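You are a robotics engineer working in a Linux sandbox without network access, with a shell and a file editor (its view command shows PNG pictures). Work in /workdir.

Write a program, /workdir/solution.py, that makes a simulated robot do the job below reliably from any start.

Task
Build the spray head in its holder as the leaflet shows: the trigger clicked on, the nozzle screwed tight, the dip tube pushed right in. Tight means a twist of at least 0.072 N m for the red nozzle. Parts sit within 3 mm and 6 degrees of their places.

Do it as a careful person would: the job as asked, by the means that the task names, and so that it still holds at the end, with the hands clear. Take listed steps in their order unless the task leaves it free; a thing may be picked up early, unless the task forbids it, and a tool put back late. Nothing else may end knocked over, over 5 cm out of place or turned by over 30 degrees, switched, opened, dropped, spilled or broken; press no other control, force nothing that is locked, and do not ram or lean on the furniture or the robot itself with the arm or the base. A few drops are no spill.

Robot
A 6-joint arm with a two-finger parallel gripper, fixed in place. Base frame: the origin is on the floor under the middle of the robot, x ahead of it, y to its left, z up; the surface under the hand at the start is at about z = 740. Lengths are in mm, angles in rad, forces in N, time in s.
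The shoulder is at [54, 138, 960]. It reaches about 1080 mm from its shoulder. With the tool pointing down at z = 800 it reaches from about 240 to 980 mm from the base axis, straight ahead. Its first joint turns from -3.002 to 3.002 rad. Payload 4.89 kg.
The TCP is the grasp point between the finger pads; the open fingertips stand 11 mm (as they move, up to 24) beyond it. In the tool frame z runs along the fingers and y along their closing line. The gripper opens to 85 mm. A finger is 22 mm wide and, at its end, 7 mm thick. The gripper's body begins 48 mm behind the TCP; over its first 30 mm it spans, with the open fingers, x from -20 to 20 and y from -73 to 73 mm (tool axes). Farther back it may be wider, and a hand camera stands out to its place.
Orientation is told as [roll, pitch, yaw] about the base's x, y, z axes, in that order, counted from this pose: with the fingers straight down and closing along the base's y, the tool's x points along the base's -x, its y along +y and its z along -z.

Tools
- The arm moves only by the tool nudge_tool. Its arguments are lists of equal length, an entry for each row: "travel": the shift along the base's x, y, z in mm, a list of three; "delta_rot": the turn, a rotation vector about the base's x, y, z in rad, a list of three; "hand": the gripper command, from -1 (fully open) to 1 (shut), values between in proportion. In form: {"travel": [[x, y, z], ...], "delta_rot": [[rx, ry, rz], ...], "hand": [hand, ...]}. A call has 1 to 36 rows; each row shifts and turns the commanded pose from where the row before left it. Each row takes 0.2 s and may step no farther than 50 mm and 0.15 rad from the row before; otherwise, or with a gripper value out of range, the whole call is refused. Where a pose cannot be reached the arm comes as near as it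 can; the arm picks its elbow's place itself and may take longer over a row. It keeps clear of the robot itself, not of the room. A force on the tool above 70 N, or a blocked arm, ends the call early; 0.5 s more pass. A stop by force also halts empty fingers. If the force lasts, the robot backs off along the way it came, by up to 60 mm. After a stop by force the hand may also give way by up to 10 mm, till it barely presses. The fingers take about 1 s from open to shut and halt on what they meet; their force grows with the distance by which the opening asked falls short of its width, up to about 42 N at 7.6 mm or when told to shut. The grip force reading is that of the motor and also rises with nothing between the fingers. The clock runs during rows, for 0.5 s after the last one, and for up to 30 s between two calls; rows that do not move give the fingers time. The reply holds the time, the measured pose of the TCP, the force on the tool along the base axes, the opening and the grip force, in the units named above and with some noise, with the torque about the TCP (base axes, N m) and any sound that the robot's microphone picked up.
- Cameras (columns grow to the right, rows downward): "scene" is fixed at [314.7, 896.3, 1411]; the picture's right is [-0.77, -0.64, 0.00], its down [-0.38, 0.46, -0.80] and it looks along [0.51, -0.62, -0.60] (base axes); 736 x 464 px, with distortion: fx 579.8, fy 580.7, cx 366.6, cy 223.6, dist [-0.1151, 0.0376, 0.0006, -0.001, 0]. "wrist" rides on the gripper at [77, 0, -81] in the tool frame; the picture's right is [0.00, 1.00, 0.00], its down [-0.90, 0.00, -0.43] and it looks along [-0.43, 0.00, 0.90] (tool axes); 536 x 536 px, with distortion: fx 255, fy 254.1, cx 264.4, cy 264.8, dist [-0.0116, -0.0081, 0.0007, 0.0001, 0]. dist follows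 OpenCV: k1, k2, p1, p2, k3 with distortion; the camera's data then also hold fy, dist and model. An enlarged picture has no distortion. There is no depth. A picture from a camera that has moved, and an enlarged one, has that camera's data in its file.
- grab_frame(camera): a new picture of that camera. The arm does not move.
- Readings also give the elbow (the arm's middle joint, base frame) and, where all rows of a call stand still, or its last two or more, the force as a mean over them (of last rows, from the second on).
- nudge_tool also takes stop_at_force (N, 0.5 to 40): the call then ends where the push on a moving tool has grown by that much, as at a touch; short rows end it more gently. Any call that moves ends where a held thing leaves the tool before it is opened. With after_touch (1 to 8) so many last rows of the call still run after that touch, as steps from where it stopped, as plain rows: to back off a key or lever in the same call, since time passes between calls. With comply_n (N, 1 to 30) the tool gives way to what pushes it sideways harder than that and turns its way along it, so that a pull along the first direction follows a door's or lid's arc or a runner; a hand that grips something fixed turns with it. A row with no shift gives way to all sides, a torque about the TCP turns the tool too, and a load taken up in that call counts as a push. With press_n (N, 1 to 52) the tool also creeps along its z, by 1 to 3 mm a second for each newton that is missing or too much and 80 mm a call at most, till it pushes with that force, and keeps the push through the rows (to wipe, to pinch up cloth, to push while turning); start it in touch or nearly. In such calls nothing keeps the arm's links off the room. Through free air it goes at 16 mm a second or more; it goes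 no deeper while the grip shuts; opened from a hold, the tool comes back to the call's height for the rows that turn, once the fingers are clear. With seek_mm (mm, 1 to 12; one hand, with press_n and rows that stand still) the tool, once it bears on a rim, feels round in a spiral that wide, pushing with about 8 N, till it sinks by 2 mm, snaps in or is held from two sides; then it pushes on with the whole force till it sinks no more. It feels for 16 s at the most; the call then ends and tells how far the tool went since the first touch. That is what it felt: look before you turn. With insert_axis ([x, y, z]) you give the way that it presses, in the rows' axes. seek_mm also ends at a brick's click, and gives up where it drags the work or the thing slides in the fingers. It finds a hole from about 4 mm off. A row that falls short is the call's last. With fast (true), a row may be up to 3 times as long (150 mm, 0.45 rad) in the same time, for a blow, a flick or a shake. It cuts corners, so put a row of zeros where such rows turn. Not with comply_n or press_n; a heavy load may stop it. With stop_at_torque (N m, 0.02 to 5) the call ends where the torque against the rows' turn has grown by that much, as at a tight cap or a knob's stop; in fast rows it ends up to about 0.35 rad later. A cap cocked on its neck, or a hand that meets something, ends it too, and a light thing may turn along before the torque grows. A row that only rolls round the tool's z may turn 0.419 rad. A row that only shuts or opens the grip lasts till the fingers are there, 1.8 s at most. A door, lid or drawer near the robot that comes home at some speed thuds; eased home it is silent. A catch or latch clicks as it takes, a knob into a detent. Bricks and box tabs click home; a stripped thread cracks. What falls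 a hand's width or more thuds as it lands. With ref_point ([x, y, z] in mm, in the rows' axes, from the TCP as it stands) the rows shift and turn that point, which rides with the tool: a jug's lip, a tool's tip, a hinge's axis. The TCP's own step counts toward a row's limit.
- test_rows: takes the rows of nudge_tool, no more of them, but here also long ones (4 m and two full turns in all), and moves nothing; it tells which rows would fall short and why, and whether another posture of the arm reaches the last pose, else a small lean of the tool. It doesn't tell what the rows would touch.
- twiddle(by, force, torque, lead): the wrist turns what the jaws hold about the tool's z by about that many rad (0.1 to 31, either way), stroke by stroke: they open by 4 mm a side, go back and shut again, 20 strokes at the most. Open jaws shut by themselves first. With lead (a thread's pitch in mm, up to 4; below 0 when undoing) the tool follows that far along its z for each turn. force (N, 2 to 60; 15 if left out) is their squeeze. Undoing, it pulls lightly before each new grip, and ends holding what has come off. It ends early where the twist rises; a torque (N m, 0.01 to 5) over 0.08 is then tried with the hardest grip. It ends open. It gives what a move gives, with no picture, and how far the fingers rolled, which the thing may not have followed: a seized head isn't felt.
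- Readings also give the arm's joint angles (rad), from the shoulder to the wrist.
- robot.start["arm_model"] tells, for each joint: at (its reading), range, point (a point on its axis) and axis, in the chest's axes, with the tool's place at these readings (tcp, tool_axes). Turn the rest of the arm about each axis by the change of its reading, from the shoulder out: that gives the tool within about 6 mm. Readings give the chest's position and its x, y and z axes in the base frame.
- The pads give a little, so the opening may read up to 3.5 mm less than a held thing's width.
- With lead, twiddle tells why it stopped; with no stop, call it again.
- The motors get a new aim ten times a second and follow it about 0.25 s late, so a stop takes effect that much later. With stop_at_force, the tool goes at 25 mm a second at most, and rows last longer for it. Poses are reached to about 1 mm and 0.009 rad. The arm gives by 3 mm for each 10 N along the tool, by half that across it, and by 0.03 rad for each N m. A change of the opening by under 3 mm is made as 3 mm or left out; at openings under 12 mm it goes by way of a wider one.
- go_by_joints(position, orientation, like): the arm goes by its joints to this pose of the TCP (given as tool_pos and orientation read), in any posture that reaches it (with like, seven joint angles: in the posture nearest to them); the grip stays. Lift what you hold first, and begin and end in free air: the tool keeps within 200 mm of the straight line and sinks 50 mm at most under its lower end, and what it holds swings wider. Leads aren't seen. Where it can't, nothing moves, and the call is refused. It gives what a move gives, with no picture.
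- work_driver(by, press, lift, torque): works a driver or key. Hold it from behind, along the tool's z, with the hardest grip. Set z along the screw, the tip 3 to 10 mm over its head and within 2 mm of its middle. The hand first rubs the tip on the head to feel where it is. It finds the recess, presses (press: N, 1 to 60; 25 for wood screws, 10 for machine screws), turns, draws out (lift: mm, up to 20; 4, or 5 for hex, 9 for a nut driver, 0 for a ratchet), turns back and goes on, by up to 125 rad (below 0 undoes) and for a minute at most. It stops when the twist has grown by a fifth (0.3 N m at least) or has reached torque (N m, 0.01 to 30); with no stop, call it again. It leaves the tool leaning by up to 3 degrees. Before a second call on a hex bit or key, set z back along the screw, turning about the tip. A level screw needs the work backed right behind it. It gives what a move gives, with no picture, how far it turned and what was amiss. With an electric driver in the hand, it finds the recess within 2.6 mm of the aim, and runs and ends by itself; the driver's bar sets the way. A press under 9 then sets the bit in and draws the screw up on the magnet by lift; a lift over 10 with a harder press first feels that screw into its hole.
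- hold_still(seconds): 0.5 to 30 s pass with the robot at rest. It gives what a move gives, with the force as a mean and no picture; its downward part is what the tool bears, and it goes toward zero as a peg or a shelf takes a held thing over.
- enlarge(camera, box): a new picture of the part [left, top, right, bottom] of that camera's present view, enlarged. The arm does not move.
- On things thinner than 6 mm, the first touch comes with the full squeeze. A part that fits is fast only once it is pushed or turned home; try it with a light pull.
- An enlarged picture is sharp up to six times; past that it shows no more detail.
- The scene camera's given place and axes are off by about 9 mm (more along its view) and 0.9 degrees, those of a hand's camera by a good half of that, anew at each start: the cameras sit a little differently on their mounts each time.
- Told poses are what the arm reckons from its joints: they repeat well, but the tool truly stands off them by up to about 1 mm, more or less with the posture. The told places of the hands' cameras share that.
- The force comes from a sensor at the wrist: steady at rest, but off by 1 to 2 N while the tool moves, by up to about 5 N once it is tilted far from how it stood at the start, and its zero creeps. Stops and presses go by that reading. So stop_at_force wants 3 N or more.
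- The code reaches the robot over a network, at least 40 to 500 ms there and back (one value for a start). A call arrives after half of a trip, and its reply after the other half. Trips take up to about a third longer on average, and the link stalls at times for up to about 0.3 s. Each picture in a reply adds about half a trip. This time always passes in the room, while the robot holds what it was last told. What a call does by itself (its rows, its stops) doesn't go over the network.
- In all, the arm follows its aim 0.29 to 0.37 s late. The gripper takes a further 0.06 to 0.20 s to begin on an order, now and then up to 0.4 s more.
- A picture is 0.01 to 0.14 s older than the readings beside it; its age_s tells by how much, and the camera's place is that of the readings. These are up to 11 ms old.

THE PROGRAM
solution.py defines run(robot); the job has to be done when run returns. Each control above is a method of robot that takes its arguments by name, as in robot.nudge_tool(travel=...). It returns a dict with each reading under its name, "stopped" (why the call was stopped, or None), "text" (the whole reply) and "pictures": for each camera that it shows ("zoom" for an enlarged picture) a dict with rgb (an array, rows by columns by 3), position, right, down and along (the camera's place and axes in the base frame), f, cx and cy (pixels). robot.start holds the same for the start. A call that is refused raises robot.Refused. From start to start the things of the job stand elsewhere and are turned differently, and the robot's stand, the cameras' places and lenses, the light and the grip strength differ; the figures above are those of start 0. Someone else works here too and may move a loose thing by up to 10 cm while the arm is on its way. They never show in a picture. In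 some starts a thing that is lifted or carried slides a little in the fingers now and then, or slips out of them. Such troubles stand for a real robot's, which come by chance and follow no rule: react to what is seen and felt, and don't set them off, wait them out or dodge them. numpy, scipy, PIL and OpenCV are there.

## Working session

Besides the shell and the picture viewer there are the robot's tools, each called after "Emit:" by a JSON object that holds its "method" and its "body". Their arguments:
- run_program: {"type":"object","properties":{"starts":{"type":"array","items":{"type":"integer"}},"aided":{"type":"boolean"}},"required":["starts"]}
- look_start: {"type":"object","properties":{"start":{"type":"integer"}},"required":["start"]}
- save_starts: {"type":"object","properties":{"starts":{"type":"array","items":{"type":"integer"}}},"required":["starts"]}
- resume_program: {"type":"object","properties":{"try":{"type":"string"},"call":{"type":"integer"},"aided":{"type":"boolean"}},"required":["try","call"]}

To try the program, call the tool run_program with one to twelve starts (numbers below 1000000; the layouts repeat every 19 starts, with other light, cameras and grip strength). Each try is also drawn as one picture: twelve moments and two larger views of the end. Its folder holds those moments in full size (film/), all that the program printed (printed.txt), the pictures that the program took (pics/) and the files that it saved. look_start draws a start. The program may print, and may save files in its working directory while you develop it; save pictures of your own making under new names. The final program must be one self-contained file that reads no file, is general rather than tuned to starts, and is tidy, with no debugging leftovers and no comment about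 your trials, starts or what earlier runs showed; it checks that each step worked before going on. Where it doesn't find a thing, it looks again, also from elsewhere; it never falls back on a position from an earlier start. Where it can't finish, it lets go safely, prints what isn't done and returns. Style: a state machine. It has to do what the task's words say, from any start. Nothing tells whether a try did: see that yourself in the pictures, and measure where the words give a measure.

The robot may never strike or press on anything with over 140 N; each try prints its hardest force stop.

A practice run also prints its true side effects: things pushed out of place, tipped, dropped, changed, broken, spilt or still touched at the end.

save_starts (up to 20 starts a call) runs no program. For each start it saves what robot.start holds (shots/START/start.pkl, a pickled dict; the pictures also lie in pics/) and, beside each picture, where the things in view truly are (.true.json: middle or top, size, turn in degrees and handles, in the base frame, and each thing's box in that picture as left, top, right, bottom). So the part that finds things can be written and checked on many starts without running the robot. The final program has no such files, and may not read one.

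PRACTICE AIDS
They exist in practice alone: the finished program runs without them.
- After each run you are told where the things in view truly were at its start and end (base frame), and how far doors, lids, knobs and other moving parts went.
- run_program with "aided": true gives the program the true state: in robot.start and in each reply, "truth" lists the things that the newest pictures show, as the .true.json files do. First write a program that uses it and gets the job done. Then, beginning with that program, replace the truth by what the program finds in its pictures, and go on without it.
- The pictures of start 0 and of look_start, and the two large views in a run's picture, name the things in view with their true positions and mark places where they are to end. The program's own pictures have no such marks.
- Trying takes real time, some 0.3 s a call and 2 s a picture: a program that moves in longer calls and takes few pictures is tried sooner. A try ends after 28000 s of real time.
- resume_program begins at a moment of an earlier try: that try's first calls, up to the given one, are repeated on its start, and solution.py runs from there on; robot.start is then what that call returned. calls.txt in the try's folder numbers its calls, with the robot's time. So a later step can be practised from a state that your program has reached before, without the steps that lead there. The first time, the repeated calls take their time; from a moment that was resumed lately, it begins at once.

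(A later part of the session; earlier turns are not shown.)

```bash
cd /workdir; cat src/e_plan.py; cat dev/dbg.py dev/mk.py dev/ld2.py dev/rep.py dev/sh.py dev/ed.py
```

```text
# ---------------------------------------------------------------- grasps and free room

# hand: its pose in the part's frame; fits: whether the part can be built in while held like this.
Grasp = namedtuple("Grasp", "hand width fits")
Hold = namedtuple("Hold", "merit pose grasp opening")
SPINS = np.arange(24) * np.pi / 12


def pinches(tip, width, lean=0.0, spin=0.0, fits=False):
    """The two grasps (camera on either side) whose fingertips meet round a point of the part."""
    hand = turn(0, 0, spin) @ hand_at(tip, 0, lean) @ shift(0, 0, -tip_reach(width))
    return [Grasp(hand @ turn(0, 0, side), width, fits) for side in (0, np.pi)]


def round_grasps(radius, length, depth):
    """From above, slanted (to stand it up or lay it down) and across."""
    return (pinches((0, 0, length - depth), 2 * radius, fits=True)[:1]
            + pinches((radius - 7.2, 0, 7.5), 2 * radius, np.pi / 4)
            + pinches((radius - 7.2, 0, length - 7.5), 2 * radius, 3 * np.pi / 4)
            + pinches((min(radius - 1.5, 5), 0, length / 2), 2 * radius, np.pi / 2))


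GRASPS = {
    "body": [grasp for lean in (0, 0.35, -0.35) for grasp in pinches((-3, 0, 20), 24, lean, fits=True)]
    + [grasp for lean in (0.4, 0.8) for spin in SPINS[::2] for grasp in pinches((0, 0, 52), 15, lean, spin)],
    "spring": round_grasps(5.6, 13.6, 6),
    "piston": round_grasps(7.6, 18, 4.5),
    "trigger": [grasp for lean in (0, 0.18, 0.367) for grasp in pinches((-8, 0, 4), 23.2, lean, fits=True)]
    + [grasp for x in (17, 27) for grasp in pinches((x, 0, 9), 15, 0.18)],
    "pin": round_grasps(4, 20, 4.2),
    "nozzle": round_grasps(10.5, 22, 13),
    "tube": [grasp for along in (49, 25, 37, 62, 76, 93, 110)
             for grasp in pinches((3, 0, along), 6, np.pi / 2, fits=along == 49)],
}


def likenesses(name, pose):
    """The poses in which a part looks the same."""
    if not KINDS[name].is_round:
        return [pose]
    axis = pose[:3, 2]
    level = placed(pose[:3, 3], heading(axis), angle_between(axis, UP))
    ends = [level]
    if name in ("spring", "pin"):
        ends.append(level @ shift(*2 * SHAPES[name].middle) @ turn(np.pi, 0, 0))
    return [end @ turn(0, 0, spin) for end in ends for spin in (SPINS if abs(axis[2]) > 0.7 else [0])]


def raised(pose, height):
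    return shift(0, 0, height) @ pose


class Space:
    """The free room between the known things, leaving out the one that is to be handled."""

    def __init__(self, world, without=None):
        self.world = world
        self.points = np.concatenate([apply(pose, SHAPES[name].skin[(name == "board") * SHAPES[name].skin[:, 2] >= 0])
                                      for name, pose in world.poses.items() if name != without])

    def over_ground(self, hand, boxes):
        corners = boxes[:, list(product((0, 1), (2, 3), (4, 5)))].reshape(-1, 3)
        corners = apply(hand, np.r_[corners, corners * (1, -1, 1)])
        return (corners[:, 2] - self.world.ground(corners, 2)).min()

    def gap(self, hand, boxes):
        """How near the hand and the wrist come to the things, up to 15 mm."""
        local = apply(inv(hand), self.points)
        local[:, 1] = abs(local[:, 1])
        low, high = boxes[:, ::2], boxes[:, 1::2]
        local = local[((local > low.min(0) - 15) & (local < high.max(0) + 15)).all(1)][:, None]
        gap = norm(np.maximum(low - local, local - high).clip(0), axis=2).min(initial=15)
        joints = posture(hand).joints
        tall = self.points[self.points[:, 2] > joints[:, 2].min() - 80]
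        return min(gap, norm(tall[:, None] - joints, axis=2).min(initial=80) - 65, joints[:, 2].min() - 65 - BOARD_Z)

    def best_hold(self, poses, grasp, least=2.0):
        """The pose at which the hand has most room for this grasp and can come straight down to it, or None."""
        best = None
        for pose in poses:
            hand = pose @ grasp.hand
            if not (reachable(hand) and reachable(raised(hand, 30))):
                continue
            arm = posture(hand)
            ease = -0.5 * abs(arm.roll) - 3 * angle_between(hand[:3, 2], -UP) - max(0, arm.stretch - 790) / 10
            for spare in (9, 5.5):
                opening = max(grasp.width + spare, 13)
                boxes, room = hand_boxes(grasp.width, opening), min(spare, 7)
                if self.over_ground(hand, boxes) < -0.7:
                    continue
                for height in (0, 6, 15, 30, 55):
                    if room >= least and (best is None or room + ease > best.merit):
                        room = min(room, self.gap(raised(hand, height), boxes))
                if room >= least and (best is None or room + ease > best.merit):
                    best = Hold(room + ease, pose, grasp, opening)
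        return best

    def route(self, start, goal, boxes):
        """Waypoints that go up, across and down, as low as is clear."""
        far = norm((goal - start)[:2, 3]) > 40
        for level in np.arange(min(start[2, 3], goal[2, 3]), 1100, 12):
            ends = [raised(pose, max(0, level - pose[2, 3])) for pose in (start, goal)]
            for middle in ([], [self.detour(*ends)]):
                way = [ends[0]] + middle + [ends[1]]
                poses = [ends[0]] + [pose for a, b in zip(way, way[1:]) for pose in between(a, b, 15)]
                if all(posture(pose).stretch < 813 and self.over_ground(pose, boxes) > (35 if far else 8)
                       for pose in poses) and all(self.gap(pose, boxes) > 9 for pose in poses):
                    return [pose for pose, before in zip(way + [goal], [start] + way) if not np.allclose(pose, before)]
        raise Setback("there is no clear way")

    @staticmethod
    def detour(start, goal):
        """A pose half way, drawn toward the robot."""
        poses = [start] + between(start, goal, 15)
        middle = poses[len(poses) // 2]
        return shift(*unit((SHOULDER - middle[:3, 3]) * (1, 1, 0)) * 90) @ middle

    def viewpoint(self, point, height, back, left, boxes):
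        """A hand pose from which the camera sees a point; it backs toward the robot as far as need be."""
        yaw = heading(point - SHOULDER) - 0.15
        for more, lean in product(range(0, 300, 15), (0, 0.15, 0.3, 0.45, 0.6)):
            hand = hand_at((0, 0, 0), yaw, lean)
            eye = apply(placed((*point[:2], BOARD_Z), yaw), (-back - more, left, height))
            hand[:3, 3] = eye - apply(hand, CAMERA_ON_HAND[:3, 3])
            across, down, along = apply(inv(hand @ CAMERA_ON_HAND), point)
            if (-0.62 < down / along < 0.05 and abs(across) < 0.55 * along and reachable(hand)
                    and self.over_ground(hand, boxes) > 40 and self.gap(hand, boxes) > 14):
                return hand
        raise Setback("there is no place to look from")

    def holds(self, poses, grasps, least=2.0):
        """The holds that these grasps allow, the best first."""
        return sorted(filter(None, (self.best_hold(poses, grasp, least) for grasp in grasps)), key=lambda hold: -hold.merit)

    def resting_places(self, name, near, count=4):
        """Poses in which a part could be put down on the board, with room round it and within easy reach."""
        kind, shape = KINDS[name], SHAPES[name]
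        things = cKDTree(self.points[self.points[:, 2] > BOARD_Z + 1, :2])
        spots = apply(self.world.poses["board"], [(x, y, 0) for x in range(-90, 91, 15) for y in range(-260, 261, 15)])
        merit = (np.minimum(things.query(spots[:, :2])[0], 85) - 0.05 * norm(spots - near, axis=1)
                 - 0.5 * (norm(spots[:, :2], axis=1) - 780).clip(0))
        chosen, poses = [], []
        for spot in spots[np.argsort(-merit)]:
            if len(chosen) < count and all(norm(spot - other) > 60 for other in chosen):
                chosen.append(spot)
        for spot, stance in product(chosen, kind.stances[:2 if kind.is_round else 1]):
            for yaw in SPINS[:1] if kind.is_round and stance is UPRIGHT else SPINS[::2]:
                pose = self.world.standing(name, turn(0, 0, yaw) @ stance, spot)
                points = apply(pose, shape.skin[::5])
                if things.query(points[:, :2])[0].min() > 12 and self.world.beyond_board(points).max() < -10:
                    poses.append(pose)
        return poses

    def regrasp(self, name, holds, wanted):
        """One of the holds and a place to put the part down, on the way to one of the wanted grasps."""
        near = holds[0].pose[:3, 3]
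        places = [likenesses(name, pose) for pose in self.resting_places(name, near)]
        for _ in range(3):
            useful = [(next_holds[0].merit, poses) for poses in places for next_holds in [self.holds(poses, wanted)] if next_holds]
            useful = sorted(useful, key=lambda entry: -entry[0])[:16]
            options = [(hold.merit + place.merit + merit, hold, place) for hold in holds[:10] for merit, poses in useful
                       for place in self.holds(poses, [hold.grasp])]
            if options:
                return max(options, key=lambda option: option[0])[1:]
            wanted = [grasp for grasp in GRASPS[name] if any(self.best_hold(poses, grasp) for _, poses in useful[:5])]
        raise Setback(f"there is no way to turn the {name} round")


# ---- development helpers
import pickle as _pickle, time as _time, os as _os
np.set_printoptions(precision=2, suppress=True, linewidth=170)
_G = dict(n=0, truth={}, robot=None, k=0)
def dbg(*a):
    print(f"[{_G['n']}]", *[round(float(x), 3) if isinstance(x, (float, np.floating)) else x for x in a])
def pp(T):
    return f"{T[:3,3]} x->{np.degrees(heading(T[:3,0])):.1f} z{np.array2string(T[:3,2],precision=3)}"
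def tr(name):
    t = _G['truth'].get(name)
    return '' if t is None else f"TRUE {t['centre']} yaw {t['yaw']} tilt {t['tilt']}"
def dov(tag, views, items):
    ims = []
    for v in views:
        im = np.ascontiguousarray(v.rgb).copy()
        for shape, pose in items:
            for u, w in v.edges(shape, pose, 300)[1]:
                im[int(round(w)), int(round(u))] = (255, 255, 0)
        ims.append(im)
    _G['k'] += 1
    cv2.imwrite(f"ov{_G['k']:03d}_{_G['n']}_{tag}.jpg", np.hstack(ims)[..., ::-1], [1, 92])
class _Rec:
    def __init__(s, robot):
        s._r = robot; s.start = robot.start; s.Refused = robot.Refused; s.log = [('start', {}, s._plain(robot.start))]
    def _plain(s, r):
        d = {k: v for k, v in r.items() if k != 'pictures'}
        d['pictures'] = {c: dict(p) for c, p in r.get('pictures', {}).items()}
        for t in r.get('truth') or []: _G['truth'][t['name'].split()[-1]] = t
        return d
    def __getattr__(s, name):
        def call(**k):
            r = getattr(s._r, name)(**k); _G['n'] += 1
            s.log.append((name, k, s._plain(r)))
            if r.get('stopped'): dbg('  stopped:', r['stopped'])
            for line in r['text'].splitlines():
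                if 'sound' in line or 'hear' in line: dbg('  TEXT', line)
            return r
        return call
    def save(s):
        _pickle.dump(s.log, open('log.pkl', 'wb'))

_KLASSES = {}
def _plainify(x):
    if isinstance(x, tuple) and hasattr(x, '_fields'): return ('__nt__', type(x).__name__, [_plainify(v) for v in x])
    if type(x).__name__ in ('Arm', 'World'): return ('__ob__', type(x).__name__, {k: _plainify(v) for k, v in x.__dict__.items() if k not in ('robot', 'reading')})
    if isinstance(x, list): return [_plainify(v) for v in x]
    if isinstance(x, dict): return {k: _plainify(v) for k, v in x.items()}
    return x
def _revive(x):
    if isinstance(x, tuple) and len(x) == 3 and isinstance(x[0], str) and x[0] == '__nt__': return globals()[x[1]](*[_revive(v) for v in x[2]])
    if isinstance(x, tuple) and len(x) == 3 and isinstance(x[0], str) and x[0] == '__ob__':
        o = object.__new__(globals()[x[1]]); o.__dict__.update({k: _revive(v) for k, v in x[2].items()}); return o
    if isinstance(x, list): return [_revive(v) for v in x]
    if isinstance(x, dict): return {k: _revive(v) for k, v in x.items()}
    return x
_STATES = {}
def dstate(job, state):
    dbg('STATE', state.__name__, job.step.part if job.step else '', f"t={job.arm.reading['time']:.0f}")
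    reading = {k: v for k, v in job.arm.reading.items() if k not in ('pictures', 'truth')}
    _STATES[_G['n']] = _STATES.get(_G['n']) or _pickle.dumps((state.__name__, _plainify({k: v for k, v in job.__dict__.items() if k != 'resumed'}), reading))
RESUME = None
def run(robot):
    robot = _Rec(robot)
    try:
        if RESUME:
            import base64
            _G['n'] = RESUME[0]
            name, data, reading = _pickle.loads(base64.b64decode(RESUME[1]))
            job = object.__new__(Job); job.__dict__.update(_revive(data))
            job.arm.robot = robot; job.arm.reading = reading; job.arm.__dict__.setdefault("clicks", 0)
            job.resumed = getattr(job, RESUME[2] or name)
        else:
            job = Job(robot)
        job.run()
    finally:
        robot.save(); _pickle.dump(_STATES, open('states.pkl', 'wb'))
#!/usr/bin/env python3
"""mk.py [-x extra.py] [RUN CALL [state]]: builds solution.py"""
import sys,glob,pickle,base64
a=sys.argv[1:]; extra=[]
while a and a[0]=='-x': extra.append(a[1]); a=a[2:]
src=''.join(open(f).read() for f in sorted(glob.glob('/workdir/src/*.py'))+['/workdir/dev/dbg.py']+extra)
if a:
    S=pickle.load(open(glob.glob(f'/workdir/runs/{a[0]}*/states.pkl')[0],'rb'))
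    src+=f"\nRESUME = ({int(a[1])}, {base64.b64encode(S[int(a[1])])!r}, {a[2] if len(a)>2 else None!r})\n"
open('/workdir/solution.py','w').write(src); compile(src,'s','exec')
import pickle,glob,sys,os,numpy as np,cv2
def full():
    ns={}
    src=''.join(open(f).read() for f in sorted(glob.glob('/workdir/src/*.py'))+['/workdir/dev/dbg.py'])
    open('/tmp/lib_all.py','w').write(src)
    exec(compile(src,'/tmp/lib_all.py','exec'),ns); return ns
class Try:
    def __init__(s,ns,run):
        s.ns=ns; s.dir=glob.glob(f'/workdir/runs/{run}')[0]
        s.L=pickle.load(open(s.dir+'/log.pkl','rb')); s.S=pickle.load(open(s.dir+'/states.pkl','rb'))
        s.off=min(s.S)
    def job(s,n):
        name,data,reading=pickle.loads(s.S[n]); job=object.__new__(s.ns['Job']); job.__dict__.update(s.ns['_revive'](data)); job.arm.reading=reading
        s.mount=job.arm.mount
        return job
    def rec(s,n): return s.L[n-s.off][2]
    def view(s,n):
        w=[x[2]['width'] for x in s.L[:n-s.off+1] if 'width' in x[2]][-1]
        return s.ns['View'](s.rec(n)['pictures']['zoom'],s.mount,w)
    def truth(s,n,name):
        for x in s.L[:n-s.off+1][::-1]:
            for t in x[2].get('truth') or []:
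                if t['name'].split()[-1]==name: return t
def draw(v,items,box=None,k=1,count=600):
    im=np.ascontiguousarray(v.rgb)
    x0,y0,x1,y1=box or (0,0,*v.size)
    im=cv2.resize(im[y0:y1,x0:x1],None,fx=k,fy=k,interpolation=cv2.INTER_CUBIC)
    for it in items:
        px=v.edges(it[0],it[1],count)[1] if not isinstance(it,np.ndarray) else v.project(it)
        for u,w in px: cv2.circle(im,(int(round((u-x0+.5)*k-.5)),int(round((w-y0+.5)*k-.5))),1 if k>1 else 0,(255,255,0),-1)
    return im[...,::-1]
#!/usr/bin/env python3
import sys,glob,re,pickle,os,numpy as np
for d in sorted(sum([glob.glob(f'/workdir/runs/{a}*') for a in sys.argv[1:]],[]),key=lambda d:(d.split('/')[-1][:3],int(d.split('start')[-1]))):
    txt=open(d+'/printed.txt').read(); s=int(d.split('start')[-1])
    lines=txt.strip().splitlines()
    st=re.findall(r'\[(\d+)\] STATE (\w+) (\w*) t=(\d+)',txt)
    print('==',os.path.basename(d),'layout',s%19,'calls',st[-1][0] if st else '','t',st[-1][3] if st else '','| put_downs',[x[2] for x in st if x[1]=='put_down'],'|',[l for l in lines if l.startswith(('done','not done'))] or lines[-1][:100])
    last=''
    for l in lines:
        m=re.match(r'\[(\d+)\]',l)
        if m: last=m[1]
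        if l.startswith('setback'): print('    ',last,l[:150])
        if re.search('thud|crack',l) : print('    ',l[:150])
    try:
        L=pickle.load(open(d+'/log.pkl','rb')); T={}
        for x in L:
            for t in x[2].get('truth') or []: T[t['name'].split()[-1]]=t
        h=T['holder']; a=np.radians(h['yaw']); R=np.array([[np.cos(a),np.sin(a),0],[-np.sin(a),np.cos(a),0],[0,0,1]])
        want=dict(body=(-52.2,0,37),spring=(-53.2,0,28),piston=(-53.2,0,47),trigger=(-44.5,0,62),pin=(-77.2,0,69),nozzle=(-77.2,0,72),tube=(48.3,0,17))
        print('     off:',' '.join(f"{k}{(R@(np.array(T[k]['centre'])-h['centre'])-v).round().astype(int)}".replace('  ',' ') for k,v in want.items() if k in T))
    except Exception as e: pass
#!/usr/bin/env python3
"""sh.py RUN pattern... : sheet of overlays -> /tmp/a.jpg"""
import sys,glob,cv2,numpy as np,os
run=glob.glob(f'/workdir/runs/{sys.argv[1]}*')[0]
tiles=[]
for p in sys.argv[2:]:
    for f in sorted(glob.glob(f'{run}/{p}')):
        im=cv2.imread(f)
        if im.shape[0]!=536: im=cv2.resize(im,(536,536*im.shape[0]//im.shape[1])); im=np.vstack([im,np.zeros((536-im.shape[0],536,3),np.uint8)]) if im.shape[0]<536 else im[:536]
        for k in range(im.shape[1]//536):
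            t=im[:,k*536:(k+1)*536].copy(); cv2.putText(t,os.path.basename(f)[:28],(4,16),0,.55,(0,255,255),1); tiles.append(t)
tiles=tiles[:12]; c=3 if len(tiles)<=9 else 4
while len(tiles)%c: tiles.append(np.zeros_like(tiles[0]))
S=np.vstack([np.hstack(tiles[i:i+c]) for i in range(0,len(tiles),c)])
if c==4: S=cv2.resize(S,None,fx=.75,fy=.75,interpolation=cv2.INTER_AREA)
cv2.imwrite('/tmp/a.jpg',S); print(len(tiles))
def sub(f,a,b,n=1):
    f={'a':'src/a_geom.py','b':'src/b_fit.py','c':'src/c_world.py','d':'src/d_arm.py','e':'src/e_plan.py','f':'src/f_job.py'}.get(f,f)
    s=open(f).read(); assert s.count(a)>=1,(f,a)
    assert n!=1 or s.count(a)==1,('ambiguous',f,a)
    open(f,'w').write(s.replace(a,b))
```

```bash
cd /workdir; cat src/f_job.py
```

```text
# ---------------------------------------------------------------- the job

# seat: the part's final pose on its base. Counted out along the seat's z, it stands free of the base
# at clear and is set on at loose. mouth: the piece of the base that it is lined up with (middle, radius).
Step = namedtuple("Step", "part base seat clear loose mouth")
CYLINDER_MOUTH, BARREL_MOUTH = (CYLINDER_TOP[:3, 3], 15), (BARREL_TOP[:3, 3], 14)
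STEPS = [
    Step("body", "holder", shift(-77.2, 0, 24.3), 10, 0, None),
    Step("spring", "body", shift(24, 0, 20), 24, 17.8, CYLINDER_MOUTH),
    Step("piston", "body", shift(24, 0, 33.6), 10.4, 0, CYLINDER_MOUTH),
    Step("trigger", "body", shift(11.5, 0, 46.4), 25.6, 1.2, BARREL_MOUTH),
    Step("pin", "body", shift(0, 0, 57.7), 14.3, 0, BARREL_MOUTH),
    Step("nozzle", "body", shift(0, 0, 60), 18, 4.7, BARREL_MOUTH),
    Step("tube", "holder", shift(-77.2, 0, 24.3) @ COLLAR @ shift(0, 0, 8), 27, 5, None),
]
SIDESTEPS = [(0, 0), (0, 0.7), (0, -0.7), (1, 0), (-1, 0), (0, 1.4), (0, -1.4), (1.8, 0.4), (-1.8, -0.4)]
OPEN = 85.0
NOZZLE_TORQUE = 0.12
MOST_SETBACKS = 14


class Job:
    """The state machine: each state is a method that returns the next one."""

    def __init__(self, robot):
        self.arm = Arm(robot)
        self.world = World(board_in_scene(robot.start["pictures"]["scene"]).pose)
        self.built = []
        self.held = None                # the part's pose in the hand's frame
        self.hold = self.place = None   # where it is gripped, and where it is let go
        self.direct = False             # whether that place is its seat
        self.fastened = False           # whether the click, the twist or the push has been felt
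        self.holder_known = False
        self.setbacks = self.surveys = 0

    def run(self):
        state = self.calibrate
        state = getattr(self, 'resumed', state)  #DBG
        while state:
            dstate(self, state)  #DBG
            try:
                state = state()
            except (Setback, self.arm.robot.Refused) as setback:
                last_resorts = {self.give_up: self.set_free, self.set_free: None}
                state = last_resorts.get(state, self.after_setback(setback, self.recover))

    def after_setback(self, what, state):
        """The state to go on with, unless too much has gone wrong."""
        print(f"setback: {what}")
        self.setbacks += 1
        return state if self.setbacks <= MOST_SETBACKS else self.give_up

    @property
    def step(self):
        return STEPS[len(self.built)] if len(self.built) < len(STEPS) else None

    @property
    def seat(self):
        return self.world.poses[self.step.base] @ self.step.seat

    @property
    def out(self):
        """How far the held part is from its seat, along the way in."""
        return (inv(self.seat) @ self.arm.pose @ self.held)[2, 3]

    @property
    def loose_things(self):
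        return [name for name in KINDS if name not in self.built and (self.held is None or name != self.step.part)]

    @property
    def gripping(self):
        return self.held is not None and -4 < self.arm.width - self.hold.grasp.width < 1.5

    def over_seat(self, out, dx=0.0, dy=0.0):
        """The hand pose that holds the part this far out from its seat."""
        return self.seat @ shift(dx, dy, out) @ self.place.pose @ inv(self.held)

    # ---- moving and looking

    def boxes(self):
        boxes = hand_boxes(self.arm.width, self.arm.width)
        if self.held is not None:
            corners = apply(self.held, SHAPES[self.step.part].corners)
            (left, _, back), (right, _, front) = corners.min(0), corners.max(0)
            boxes = np.r_[boxes, [(left, right, 0, abs(corners[:, 1]).max(), back, front)]]
        return boxes

    def travel(self, goal):
        self.arm.move(*Space(self.world).route(self.arm.aim, goal, self.boxes()) or [goal])

    def look_at(self, point, radius, height, back=0, left=0):
        self.travel(Space(self.world).viewpoint(point, height, back, left, self.boxes()))
        return self.arm.look(point, radius)

    def outline(self, view, name, focus=None):
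        """A shot of one thing: the picture, with the other things marked as standing in the way."""
        view = copy(view)
        point = self.world.middle(name) if name in self.world.poses else self.arm.pose[:3, 3]
        view.focus = focus
        view.blockers = view.blockers + [(SHAPES[other], pose) for other, pose in self.world.poses.items()
                                         if other in KINDS and other != name and norm(self.world.middle(other) - point) < 150]
        if self.held is not None and name != self.step.part:
            view.blockers.append((SHAPES[self.step.part], view.hand @ self.held))
        return view, SHAPES[name]

    def study(self, name):
        """Looks at a thing from three sides, and updates its pose and those of its close neighbours."""
        world, shape = self.world, SHAPES[name]
        wides = [self.look_at(world.middle(name), shape.radius + 100, 250)]
        for other in self.loose_things:
            if other in world.poses and (other == name or other != "holder" and wides[0].shows(wides[0].project(world.middle(other)))):
                world.recheck(wides[0], other)
        if name not in world.poses:
            raise Setback(f"the {name} is not where it was")
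        point, radius = world.middle(name), shape.radius + 8
        close = [other for other in self.loose_things if other in world.poses and "holder" not in (name, other)
                 and other != name and world.distance(name, other) < 40]
        views = [self.arm.look(point, radius)]
        for left in (95, -95):
            views.append(self.look_at(point, radius, 220, 70, left))
            wides += [self.arm.look(point, shape.radius + 80)] if close else []
        rough = sorted(world.spot(views[0], name), key=lambda fit: -fit.support)
        rough = [fit.pose for fit in rough if norm(apply(fit.pose, shape.middle) - point) < 20][:6]
        seen = [self.outline(view, name)[0] for view in views] if self.built and name == "holder" else views
        fits = [world.settle(name, seen, pose, close=True) for pose in rough + [world.poses[name]]]
        dbg('study', name, close, [f"{f.support:.2f}/{f.pose[2, 2]:.2f}/{world.height(name, f.pose):.1f}" for f in fits])  #DBG
        best = max(fits, key=lambda fit: fit.support - world.unlikeliness(name, fit.pose))
        dov(name, views, [(shape, best.pose)])  #DBG
        if best.support < 0.55:
            world.mirages.append((name, point))
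            world.forget(name)
            raise Setback(f"what looked like the {name} is something else")
        world.put(name, world.levelled(name, seen, best.pose))
        dbg('  levelled', pp(world.poses[name]), 'middle', world.middle(name), tr(name))  #DBG
        for other in close:
            fit = world.settle(other, wides, world.poses[other], close=True)
            if fit.support - world.unlikeliness(other, fit.pose) > 0.6:
                world.put(other, fit.pose)

    def confirm(self, view, name, focus=None):
        """Corrects a thing's place on its level from one close picture; it must not have moved far."""
        pose = self.world.poses[name]
        turns = focus is None and not (KINDS[name].is_round and abs(pose[2, 2]) > 0.7)
        fit = locate([self.outline(view, name, focus)], pose, (2, 2, 0, 0, 0, 0.02 * turns))
        dbg('confirm', name, focus is not None, round(fit.support, 2), (fit.pose - pose)[:3, 3], rotvec(fit.pose @ inv(pose))[2])  #DBG
        dov('confirm' + name, [self.outline(view, name, focus)[0]], [(SHAPES[name], fit.pose)])  #DBG
        if fit.support < 0.45:
            raise Setback(f"the {name} has moved")
        self.world.put(name, fit.pose)

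    def check_in_hand(self, view):
        """Measures how the part sits between the pads: as it was gripped, or slid and tipped."""
        name = self.step.part
        shape = SHAPES[name]
        views = [self.arm.look(apply(self.arm.pose @ self.held, end), radius + 12) for end, radius in shape.ends] or [view]
        shots = [(self.outline(view, name)[0].in_frame(view.hand), shape) for view in views]
        firm = locate(shots, self.held, (2, 0.3, 0, 0.01, 0, 0.02))
        slid = locate(shots, self.held, (5, 0.3, 6, 0.01, 0.15, 0.02))
        for fit in (firm, slid):  #DBG
            dbg('in hand', name, round(fit.support, 2), apply(fit.pose, shape.middle) - apply(self.held, shape.middle), rotvec(fit.pose @ inv(self.held)))  #DBG
        fit = slid if slid.support > firm.support + 0.12 else firm
        dov('hand' + name, [s[0] for s in shots], [(shape, fit.pose)])  #DBG
        if fit.support < 0.4:
            raise Setback(f"the {name} has slid in the fingers")
        self.held = fit.pose

    def line_up(self, wanted, point, radius, measure):
        """Brings the hand to the pose that wanted() gives, by pictures to which measure() is applied."""
        for _ in range(3):
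            before = wanted()
            measure(self.arm.look(point, radius))
            dbg('line up', (wanted() - before)[:3, 3], rotvec(wanted() @ inv(before)))  #DBG
            self.arm.move(wanted())
            if norm((wanted() - before)[:3, 3]) < 1.2:
                break

    def let_go(self, pose):
        """Opens the fingers round a part that now rests at this pose, and lifts them clear of it."""
        name, arm = self.step.part, self.arm
        arm.set_grip(self.place.opening)
        self.held = None
        self.world.put(name, pose)
        if arm.feel(UP * (self.clearance(arm.aim, name) + 5), 4):
            raise Setback(f"the fingers caught on the {name}")
        arm.set_grip(OPEN)

    def clearance(self, hand, name):
        """How far the hand must rise for the fingertips to be well above a thing."""
        top = apply(self.world.poses[name], SHAPES[name].corners)[:, 2].max()
        return max(top + 10 + 11 * abs(hand[2, 0]) - apply(hand, (0, 0, 24))[2], 10)

    def draw_out(self):
        """Takes the held part off its seat, if it is on it, along the way in."""
        step, arm = self.step, self.arm
        if step.base not in self.world.poses:
            return
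        offset = (inv(self.seat) @ arm.pose @ self.held)[:3, 3]
        if norm(offset[:2]) < 6 and -10 < offset[2] < step.clear + 2:
            if step.part == "nozzle" and offset[2] < step.loose - 1:
                arm.screw(-20, 3 * NOZZLE_TORQUE)
                arm.set_grip(0)
            if arm.feel(self.seat[:3, 2] * max(step.clear + 3 - self.out, 1), 2):
                raise Setback(f"the {step.part} is stuck")

    def retreat(self):
        """Lifts the hand clear of everything, with the part if it still has it."""
        arm = self.arm
        if self.held is not None:
            self.holder_known = False
            if self.gripping:
                self.draw_out()
            else:
                name, self.held = self.step.part, None
                self.world.put(name, self.world.standing(name, KINDS[name].stances[0], arm.pose[:3, 3]))
                arm.set_grip(self.hold.opening)
        arm.feel(UP * np.clip(BOARD_Z + 160 - arm.pose[2, 3], 2, 80), 4)
        if self.held is None:
            arm.set_grip(OPEN)

    def resting_place(self):
        """The best place to put the held part down."""
        name, space = self.step.part, Space(self.world)
        places = [place for pose in space.resting_places(name, self.arm.pose[:3, 3])
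                  for place in space.holds(likenesses(name, pose), [self.hold.grasp])]
        if not places:
            raise Setback(f"there is no place to put the {name} down")
        return max(places, key=lambda place: place.merit)

    # ---- states

    def calibrate(self):
        """Finds where the camera truly sits on the hand, from pictures of the pads."""
        shots = []
        for width in (70, 30):
            self.arm.set_grip(width)
            view = self.arm.look(apply(self.arm.pose, (5, 0, 5)), width / 2 + 22)
            view = view.in_frame(view.hand)
            view.blockers = []
            shots.append((view, pads(self.arm.width)))
        self.arm.set_grip(OPEN)
        rough = search(shots, np.eye(4), (14, 12, 16, 0, 0, 0), 4)
        fit = refine(shots, rough, np.array((10, 10, 10, 0.03, 0.03, 0.03)), (9, 7, 5, 3, 2.5, 2.5))
        dbg('calibration', fit.support)  #DBG
        if fit.support < 0.7:
            raise Setback("the pads do not show clearly")
        self.arm.mount = inv(fit.pose) @ self.arm.mount
        return self.survey

    def survey(self):
        """Looks over the whole workplace for the things that are missing, each time from other places."""
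        world = self.world
        height, back, left = [(320, 30, 0), (300, 90, 60), (340, 0, -60)][self.surveys % 3]
        self.surveys += 1
        tiles = [(-100, -240), (-100, 0), (-100, 240), (90, 240), (90, 0), (90, -240)]
        views = [self.look_at(apply(world.poses["board"], (x, y, 0)), 150 + 20 * min(self.surveys - 1, 2), height, back, left)
                 for x, y in tiles]
        world.learn_fixtures(views)
        world.scan(views, [name for name in self.loose_things if name not in world.poses])
        dbg('survey', {n: world.middle(n).round() for n in world.poses})  #DBG
        for name in ("holder", self.step.part):
            if name in self.loose_things and name not in world.poses:
                world.mirages = []
                raise Setback(f"the {name} is not to be seen")
        return self.find

    def find(self):
        names = ["holder"] * (not self.holder_known) + [self.step.part] * (self.held is None)
        if any(name not in self.world.poses for name in names):
            return self.survey
        for name in names:
            self.study(name)
            self.holder_known = True
        return self.plan if self.held is None else self.replan

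    def seat_places(self, space, grasps):
        """The holds at the seat that these grasps allow. Their poses are counted from the seat."""
        lifted = raised(self.seat @ shift(0, 0, self.step.loose), 1.5)
        poses = [pose for pose in likenesses(self.step.part, lifted) if pose[:3, 2] @ lifted[:3, 2] > 0.9]
        places = space.holds(poses, [grasp for grasp in grasps if grasp.fits], 1.0)
        if self.step.part == "tube":  # the camera sees most from the filter's side
            places = [place for place in places if place.grasp.hand[2, 0] > 0] or places
        return [place._replace(pose=inv(lifted) @ place.pose) for place in places]

    def plan(self):
        """Chooses a grasp with which the part can be built in, or else a place where it can be gripped anew."""
        name = self.step.part
        space, poses = Space(self.world, name), likenesses(name, self.world.poses[name])
        places = self.seat_places(space, GRASPS[name])
        pairs = [(hold, place) for place in places for hold in space.holds(poses, [place.grasp])]
        self.direct = bool(pairs)
        if pairs:
            self.hold, self.place = max(pairs, key=lambda pair: pair[0].merit + pair[1].merit)
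        else:
            holds = space.holds(poses, GRASPS[name]) or space.holds(poses, GRASPS[name], 0.3)
            if not holds or not places:
                raise Setback(f"there is no room to grip the {name}")
            self.hold, self.place = space.regrasp(name, holds, [place.grasp for place in places])
        dbg('plan', self.direct, [g is self.hold.grasp for g in GRASPS[name]].index(True), self.hold.merit, self.hold.opening, pp(self.hold.pose @ self.hold.grasp.hand), self.place.merit, pp(self.place.pose @ self.place.grasp.hand))  #DBG
        return self.pick

    def replan(self):
        """With the part in the hand after a setback: tries its seat once more, or else puts it down."""
        places = self.seat_places(Space(self.world), [self.hold.grasp]) if self.direct else []
        self.direct = False
        self.place = places[0] if places else self.resting_place()
        return self.carry if places else self.put_down

    def pick(self):
        name, arm, world, hold = self.step.part, self.arm, self.world, self.hold
        world.put(name, hold.pose)
        hover = self.clearance(hold.pose @ hold.grasp.hand, name)

        def above():
            return raised(world.poses[name] @ hold.grasp.hand, hover)

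        arm.set_grip(min(hold.opening + 10, OPEN))
        self.travel(above())
        self.line_up(above, world.middle(name), SHAPES[name].radius + 8, lambda view: self.confirm(view, name))
        arm.set_grip(hold.opening)
        drop = min(hover, Space(world).over_ground(above(), hand_boxes(hold.grasp.width, hold.opening)) - 1.4)
        if arm.feel(-UP * drop, 3):
            raise Setback(f"the fingers met something on the way down to the {name}")
        arm.set_grip(0)
        dbg('gripped', arm.width, arm.reading['grip_force'], arm.force, arm.reading['ft_torque'])  #DBG
        self.held = inv(raised(above(), -drop)) @ world.poses[name]
        if not self.gripping:
            raise Setback(f"the {name} is not between the fingers")
        world.forget(name)
        self.draw_out()
        arm.move(raised(arm.aim, 25))
        return self.carry if self.direct else self.put_down

    def put_down(self):
        """Rests the part on the board, to be gripped anew."""
        name, arm = self.step.part, self.arm
        hover = 8 + SHAPES[name].radius / 4
        self.travel(raised(self.place.pose, hover) @ inv(self.held))
        if not self.gripping:
            raise Setback(f"the {name} has left the fingers")
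        arm.feel(-UP * (hover - 7), 3) or arm.feel(-UP * 11, 1)
        dbg('put down', (arm.pose @ self.held - self.place.pose)[:3, 3])  #DBG
        self.let_go(self.place.pose)
        return self.find

    def carry(self):
        """Brings the part over its seat and lines it up there."""
        step, arm = self.step, self.arm
        lift = 40 if step.part == "tube" else 5

        def above():
            return raised(self.over_seat(step.clear + 3), lift)

        def measure(view):
            self.check_in_hand(view)
            self.confirm(view, step.base, step.mouth)

        self.travel(raised(above(), 25))
        if not self.gripping:
            raise Setback(f"the {step.part} has left the fingers")
        if arm.feel(-UP * 25, 3):
            raise Setback(f"the {step.part} met something above its seat")
        self.line_up(above, apply(self.seat, (0, 0, step.clear)), {"body": 45, "trigger": 45, "tube": 130}.get(step.part, 30), measure)
        if arm.feel(-UP * lift):
            raise Setback(f"the {step.part} met something above its seat")
        return self.insert

    def insert(self):
        """Eases the part in. Where it lands on a rim, it is lifted off and tried a little to the side."""
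        step, arm, way = self.step, self.arm, -self.seat[:3, 2]
        out, arm.clicks = step.clear + 3, 0
        for dx, dy in SIDESTEPS:
            arm.move(self.over_seat(out, dx, dy))
            touched = arm.feel(way * (out - step.loose + 2.5 * (step.part != "spring")), 1)
            dbg('insert', dx, dy, touched, 'out', self.out, arm.force)  #DBG
            if not self.gripping:
                raise Setback(f"the {step.part} has left the fingers")
            if self.out < step.loose + 3:
                self.fastened = True
                return {"trigger": self.click_trigger, "nozzle": self.screw_nozzle, "tube": self.push_tube}.get(step.part, self.release)
            out = self.out + 2
            arm.move(self.over_seat(out, dx, dy))
        raise Setback(f"the {step.part} does not go in")

    def click_trigger(self):
        if not self.arm.clicks:
            self.arm.press(-self.seat[:3, 2], 32, 5)
        self.fastened = self.arm.clicks > 0
        return self.release

    def screw_nozzle(self):
        self.fastened = self.arm.screw(25, NOZZLE_TORQUE)
        return self.release

    def push_tube(self):
        """Pushes the tube to the bottom of its socket, with less force than would slide the holder."""
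        self.fastened = self.arm.press(-self.seat[:3, 2], 7, 10)
        return self.release

    def release(self):
        self.let_go(self.seat @ self.place.pose)
        return self.inspect

    def inspect(self):
        """Makes sure by pictures that the part sits in its place. If it sits badly, it is fitted anew."""
        step, world = self.step, self.world
        name, shape = step.part, SHAPES[step.part]
        for places in (((0, 0), (70, 95), (70, -95)), ((20, 25), (120, 40), (20, -70))):
            views = [self.look_at(world.middle(name), shape.radius + 12, 230, back, left) for back, left in places]
            base = locate([self.outline(view, step.base) for view in views], world.poses[step.base], (2, 2, 0, 0, 0, 0.02))
            dbg('base', base.support, (base.pose - world.poses[step.base])[:3, 3], rotvec(base.pose @ inv(world.poses[step.base]))[2])  #DBG
            if base.support > 0.5:
                world.put(step.base, base.pose)
            shots = [self.outline(view, name) for view in views]
            home = self.seat @ self.place.pose
            fit = locate(shots, slide(shots, home, 20) if shape.ends else home, (2.5, 2.5, 2.5, 0.03, 0.03, 0.03))
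            offset = inv(home) @ fit.pose
            across, along = np.split(apply(offset, shape.middle) - shape.middle, [2])
            dbg('AFTER', name, fit.support, world.presence(shots, name, fit.pose), across, along, np.arccos(offset[2, 2]), self.fastened, tr(name), tr('body'))  #DBG
            dov('after' + name, [s[0] for s in shots], [(shape, fit.pose)])  #DBG
            if (self.fastened and world.presence(shots, name, fit.pose) > 0.42
                    and norm(across) < 3 and norm(along) < 2.2 and offset[2, 2] > np.cos(0.1)):
                world.mount(name, step.base, fit.pose)
                self.built.append(name)
                return self.find if self.step else self.finish
        fits = [locate(shots, home @ shift(0, 0, out), (4, 4, 4, 0.2, 0.2, 0.1)) for out in (3, 8, 13)]
        fit = max([fit] + fits, key=lambda fit: world.presence(shots, name, fit.pose))
        if world.presence(shots, name, fit.pose) > 0.42:
            world.put(name, fit.pose)
            return self.after_setback(f"the {name} is not home", self.plan)
        world.forget(name)
        raise Setback(f"the {name} is not in its place")

    def finish(self):
        """A last look at the whole head."""
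        views = [self.look_at(self.world.middle("body"), 70, 260, 70, left) for left in (95, -95)]
        amiss = []
        for name in ("body", "trigger", "nozzle"):
            shots = [self.outline(view, name) for view in views]
            fit = locate(shots, self.world.poses[name], (2, 2, 1, 0, 0, 0.02))
            dbg('FINAL', name, fit.support, self.world.presence(shots, name, fit.pose), tr(name))  #DBG
            amiss += [name] * int(self.world.presence(shots, name, fit.pose) < 0.42)
        dbg('FINAL', tr('holder'), tr('tube'))  #DBG
        print("not done, out of place: " + ", ".join(amiss) if amiss else "done: the spray head is built")

    def recover(self):
        """Gets the hand into free air, with the part if it still has it."""
        self.retreat()
        return self.find if self.surveys else self.calibrate

    def give_up(self):
        print("not done: " + ", ".join(step.part for step in STEPS[len(self.built):]))
        self.retreat()
        if self.held is not None:
            self.place = self.resting_place()
            self.put_down()

    def set_free(self):
        """The last resort: lowers what the hand holds until it rests, lets go and moves clear."""
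        if self.gripping:
            self.arm.feel(-UP * (self.arm.pose[2, 3] - TABLE_Z), 3)
            self.arm.set_grip(self.hold.opening)
        self.arm.feel(UP * 80, 4)
```

```bash
cd /workdir; ls runs/022_start38 runs/022_start40; cat runs/022_start38/printed.txt | tail; cat runs/022_start38/calls.txt | tail -5; cat runs/022_start40/printed.txt | tail; python3 dev/rep.py 022; du -sh runs; df -h . | tail -1
```

```text
runs/022_start38:
calls.txt
film
film.png
pics
printed.txt
solution.py

runs/022_start40:
calls.txt
film
film.png
pics
printed.txt
solution.py
[0] STATE calibrate body t=0
[5] calibration 0.915
[5] STATE survey body t=6
13 16.1 s enlarge
14 18.3 s nudge_tool
15 18.4 s enlarge
16 20.8 s nudge_tool
17 20.9 s enlarge
[0] STATE calibrate body t=0
[5] calibration 0.931
[5] STATE survey body t=7
== 022_start38 layout 0 calls 5 t 6 | put_downs [] | [5] STATE survey body t=6
== 022_start39 layout 1 calls 621 t 1136 | put_downs ['tube', 'tube'] | ['not done: tube']
     294 setback: the tube has slid in the fingers
     308 setback: the tube has slid in the fingers
     378 setback: the tube is not home
     427 setback: the tube is not home
     434 setback: the tube is not between the fingers
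     444 setback: the tube is not where it was
     460 setback: the tube is not to be seen
     481 setback: what looked like the tube is something else
     502 setback: what looked like the tube is something else
     523 setback: what looked like the tube is something else
     544 setback: what looked like the tube is something else
     558 setback: the tube is not to be seen
     579 setback: what looked like the tube is something else
     600 setback: what looked like the tube is something else
     621 setback: what looked like the tube is something else
     off: body[ -8 -36 -23] spring[-13 -30 -13] piston[ -2 -43 -39] trigger[ 5 -50 -57] pin[ 15 -70 -77] nozzle[ 17 -72 -81] tube[-6 0 -3]
== 022_start40 layout 2 calls 5 t 7 | put_downs [] | [5] STATE survey body t=7
== 022_start41 layout 3 calls 282 t 530 | put_downs [] | ['not done: spring, piston, trigger, pin, nozzle, tube']
     40 setback: a move fell short (stopped in row 20: the held thing left the tool; the commanded pose is now the measured one)
     90 setback: there is no room to grip the spring
     99 setback: there is no room to grip the spring
     108 setback: there is no room to grip the spring
     117 setback: what looked like the spring is something else
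     131 setback: the spring is not where it was
     147 setback: the spring is not where it was
     163 setback: the spring is not where it was
     179 setback: the spring is not where it was
     195 setback: the spring is not where it was
     211 setback: the spring is not where it was
     227 setback: the spring is not where it was
     243 setback: the spring is not where it was
     266 setback: what looked like the spring is something else
     280 setback: the spring is not where it was
     off: body[0 0 0] spring[ 71 128 -54] piston[238 -41 -58] trigger[-148 -95 -69] pin[145 112 -82] nozzle[381 135 -94] tube[ 93 -101 -23]
== 022_start42 layout 4 calls 353 t 546 | put_downs [] | ['not done: piston, trigger, pin, nozzle, tube']
     [105]   TEXT heard: thud
     105 setback: a move fell short (stopped in row 8: the held thing left the tool; the commanded pose is now the measured one)
     122 setback: what looked like the piston is something else
     136 setback: the piston is not to be seen
     157 setback: what looked like the piston is something else
     171 setback: the piston is not to be seen
     192 setback: what looked like the piston is something else
     206 setback: the piston is not to be seen
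     227 setback: what looked like the piston is something else
     241 setback: the piston is not to be seen
     262 setback: what looked like the piston is something else
     276 setback: the piston is not to be seen
     297 setback: what looked like the piston is something else
     311 setback: the piston is not to be seen
     332 setback: what looked like the piston is something else
     353 setback: what looked like the piston is something else
     off: body[ 1 -1 0] spring[1 0 0] piston[-109 -146 -66] trigger[301 31 -77] pin[ 21 113 -82] nozzle[-139 -106 -84] tube[-234 100 -37]
== 022_start43 layout 5 calls 408 t 787 | put_downs ['spring', 'pin', 'nozzle', 'tube'] | ['done: the spray head is built']
     262 setback: the fingers met something on the way down to the nozzle
     279 setback: the fingers met something on the way down to the nozzle
     off: body[0 0 0] spring[-1 -2 0] piston[-1 0 0] trigger[0 0 0] pin[-1 0 0] nozzle[-1 0 0] tube[0 1 0]
== 022_start44 layout 6 calls 337 t 610 | put_downs ['tube'] | ['done: the spray head is built']
     73 setback: a move fell short (stopped in row 4: the held thing left the tool; the commanded pose is now the measured one)
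     131 setback: the piston met something above its seat
     off: body[0 0 0] spring[-2 -1 0] piston[0 0 0] trigger[ 0 -1 0] pin[-1 0 0] nozzle[-1 0 0] tube[ 1 -1 0]
== 022_start45 layout 7 calls 483 t 1068 | put_downs ['body', 'trigger', 'trigger', 'trigger'] | ['done: the spray head is built']
     154 setback: there is no room to grip the trigger
     163 setback: there is no room to grip the trigger
     183 setback: the body has moved
     194 setback: the body has moved
     230 setback: the body has moved
     241 setback: the body has moved
     277 setback: the body has moved
     288 setback: the body has moved
     405 setback: the nozzle has moved
     off: body[-1 1 0] spring[-1 0 0] piston[-1 1 0] trigger[0 1 0] pin[-1 1 0] nozzle[-1 1 0] tube[0 1 0]
== 022_start46 layout 8 calls 762 t 1625 | put_downs ['trigger', 'nozzle', 'nozzle', 'tube', 'tube', 'tube', 'tube', 'tube', 'tube'] | ['not done: tube']
     111 setback: a move fell short (stopped in row 6: the held thing left the tool; the commanded pose is now the measured one)
     366 setback: the tube met something above its seat
     387 setback: the tube met something above its seat
     431 setback: the tube met something above its seat
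     448 setback: the tube met something above its seat
     490 setback: the tube met something above its seat
     507 setback: the tube met something above its seat
     [542]   TEXT heard: thud
     542 setback: a move fell short (stopped in row 11: the held thing left the tool; the commanded pose is now the measured one)
     572 setback: the tube met something above its seat
     596 setback: the tube met something above its seat
     641 setback: the tube met something above its seat
     661 setback: the tube met something above its seat
     702 setback: the tube met something above its seat
     719 setback: the tube met something above its seat
     759 setback: the tube met something above its seat
     off: body[0 1 0] spring[-1 1 0] piston[0 1 0] trigger[0 0 0] pin[1 0 0] nozzle[0 0 0] tube[ -95 -111 -35]
== 022_start47 layout 9 calls 299 t 456 | put_downs [] | ['not done: trigger, pin, nozzle, tube']
     66 setback: there is no room to grip the spring
     83 setback: the fingers met something on the way down to the spring
     96 setback: there is no room to grip the spring
     107 setback: there is no room to grip the spring
     118 setback: there is no room to grip the spring
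     129 setback: there is no room to grip the spring
     140 setback: there is no room to grip the spring
     151 setback: there is no room to grip the spring
     162 setback: there is no room to grip the spring
     173 setback: there is no room to grip the spring
     255 setback: the trigger is not between the fingers
     272 setback: there is no room to grip the trigger
     281 setback: there is no room to grip the trigger
     290 setback: there is no room to grip the trigger
     299 setback: there is no room to grip the trigger
     off: body[ 0 -1 0] spring[0 1 0] piston[0 0 0] trigger[-106  3 -75] pin[271 -98 -82] nozzle[418  2 -84] tube[ 220 -176 -24]
== 022_start48 layout 10 calls 458 t 829 | put_downs ['spring', 'nozzle', 'nozzle', 'nozzle'] | ['done: the spray head is built']
     89 setback: the fingers met something on the way down to the spring
     197 setback: a move fell short (stopped in row 5: the held thing left the tool; the commanded pose is now the measured one)
     324 setback: a move fell short (stopped in row 6: the held thing left the tool; the commanded pose is now the measured one)
     off: body[0 1 0] spring[1 1 0] piston[0 2 0] trigger[0 1 0] pin[0 1 0] nozzle[0 1 0] tube[0 0 0]
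== 022_start49 layout 11 calls 315 t 646 | put_downs ['nozzle', 'nozzle'] | ['done: the spray head is built']
     off: body[-1 0 0] spring[-1 -1 0] piston[-1 0 0] trigger[0 1 0] pin[-1 0 0] nozzle[-1 0 0] tube[0 1 0]
3.1G	runs
/dev/vda        252G  4.6G   77G   6% /
```

```bash
cd /workdir; ls runs/022_start38/pics; cat runs/022_start38/pics/007*.json; dmesg 2>/dev/null | tail -5; cat /sys/fs/cgroup/memory.events 2>/dev/null; cat /sys/fs/cgroup/memory.max 2>/dev/null; ls -la runs/022_start38 runs/022_start39 | head -30
```

```text
000_scene.json
000_scene.png
000_wrist.json
000_wrist.png
002_zoom.json
002_zoom.png
004_zoom.json
004_zoom.png
008_zoom.json
008_zoom.png
011_zoom.json
011_zoom.png
013_zoom.json
013_zoom.png
015_zoom.json
015_zoom.png
018_zoom.json
018_zoom.png
020_zoom.json
020_zoom.png
runs/022_start38:
total 1136
drwxr-xr-x  4 agent agent    4096 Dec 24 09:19 .
drwxr-xr-x 53 agent agent    4096 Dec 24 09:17 ..
-rw-r--r--  1 agent agent     317 Jan  1  1970 calls.txt
drwxr-xr-x  2 agent agent    4096 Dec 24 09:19 film
-rw-r--r--  1 agent agent 1053393 Jan  1  1970 film.png
drwxr-xr-x  2 agent agent    4096 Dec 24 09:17 pics
-rw-r--r--  1 agent agent      77 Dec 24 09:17 printed.txt
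-rw-r--r--  1 agent agent   79390 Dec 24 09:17 solution.py

runs/022_start39:
total 186864
drwxr-xr-x  4 agent agent      4096 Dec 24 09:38 .
drwxr-xr-x 53 agent agent      4096 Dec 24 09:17 ..
-rw-r--r--  1 agent agent     13613 Jan  1  1970 calls.txt
drwxr-xr-x  2 agent agent      4096 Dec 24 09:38 film
-rw-r--r--  1 agent agent   1331547 Jan  1  1970 film.png
-rw-r--r--  1 agent agent 183719139 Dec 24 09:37 log.pkl
-rw-r--r--  1 agent agent    147379 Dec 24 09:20 ov001_24_holder.jpg
-rw-r--r--  1 agent agent    130856 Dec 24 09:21 ov002_31_body.jpg
-rw-r--r--  1 agent agent     44101 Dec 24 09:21 ov003_34_confirmbody.jpg
-rw-r--r--  1 agent agent     38164 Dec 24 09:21 ov004_42_handbody.jpg
-rw-r--r--  1 agent agent     40641 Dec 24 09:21 ov005_42_confirmholder.jpg
-rw-r--r--  1 agent agent     38599 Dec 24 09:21 ov006_44_handbody.jpg
-rw-r--r--  1 agent agent     41251 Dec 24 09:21 ov007_44_confirmholder.jpg
-rw-r--r--  1 agent agent    132134 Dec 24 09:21 ov008_59_afterbody.jpg
-rw-r--r--  1 agent agent    115162 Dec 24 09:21 ov009_66_spring.jpg
-rw-r--r--  1 agent agent     40760 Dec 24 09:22 ov010_69_confirmspring.jpg
-rw-r--r--  1 agent agent     40612 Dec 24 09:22 ov011_71_confirmspring.jpgcat: 'runs/022_start38/pics/007*.json': No such file or directory
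```

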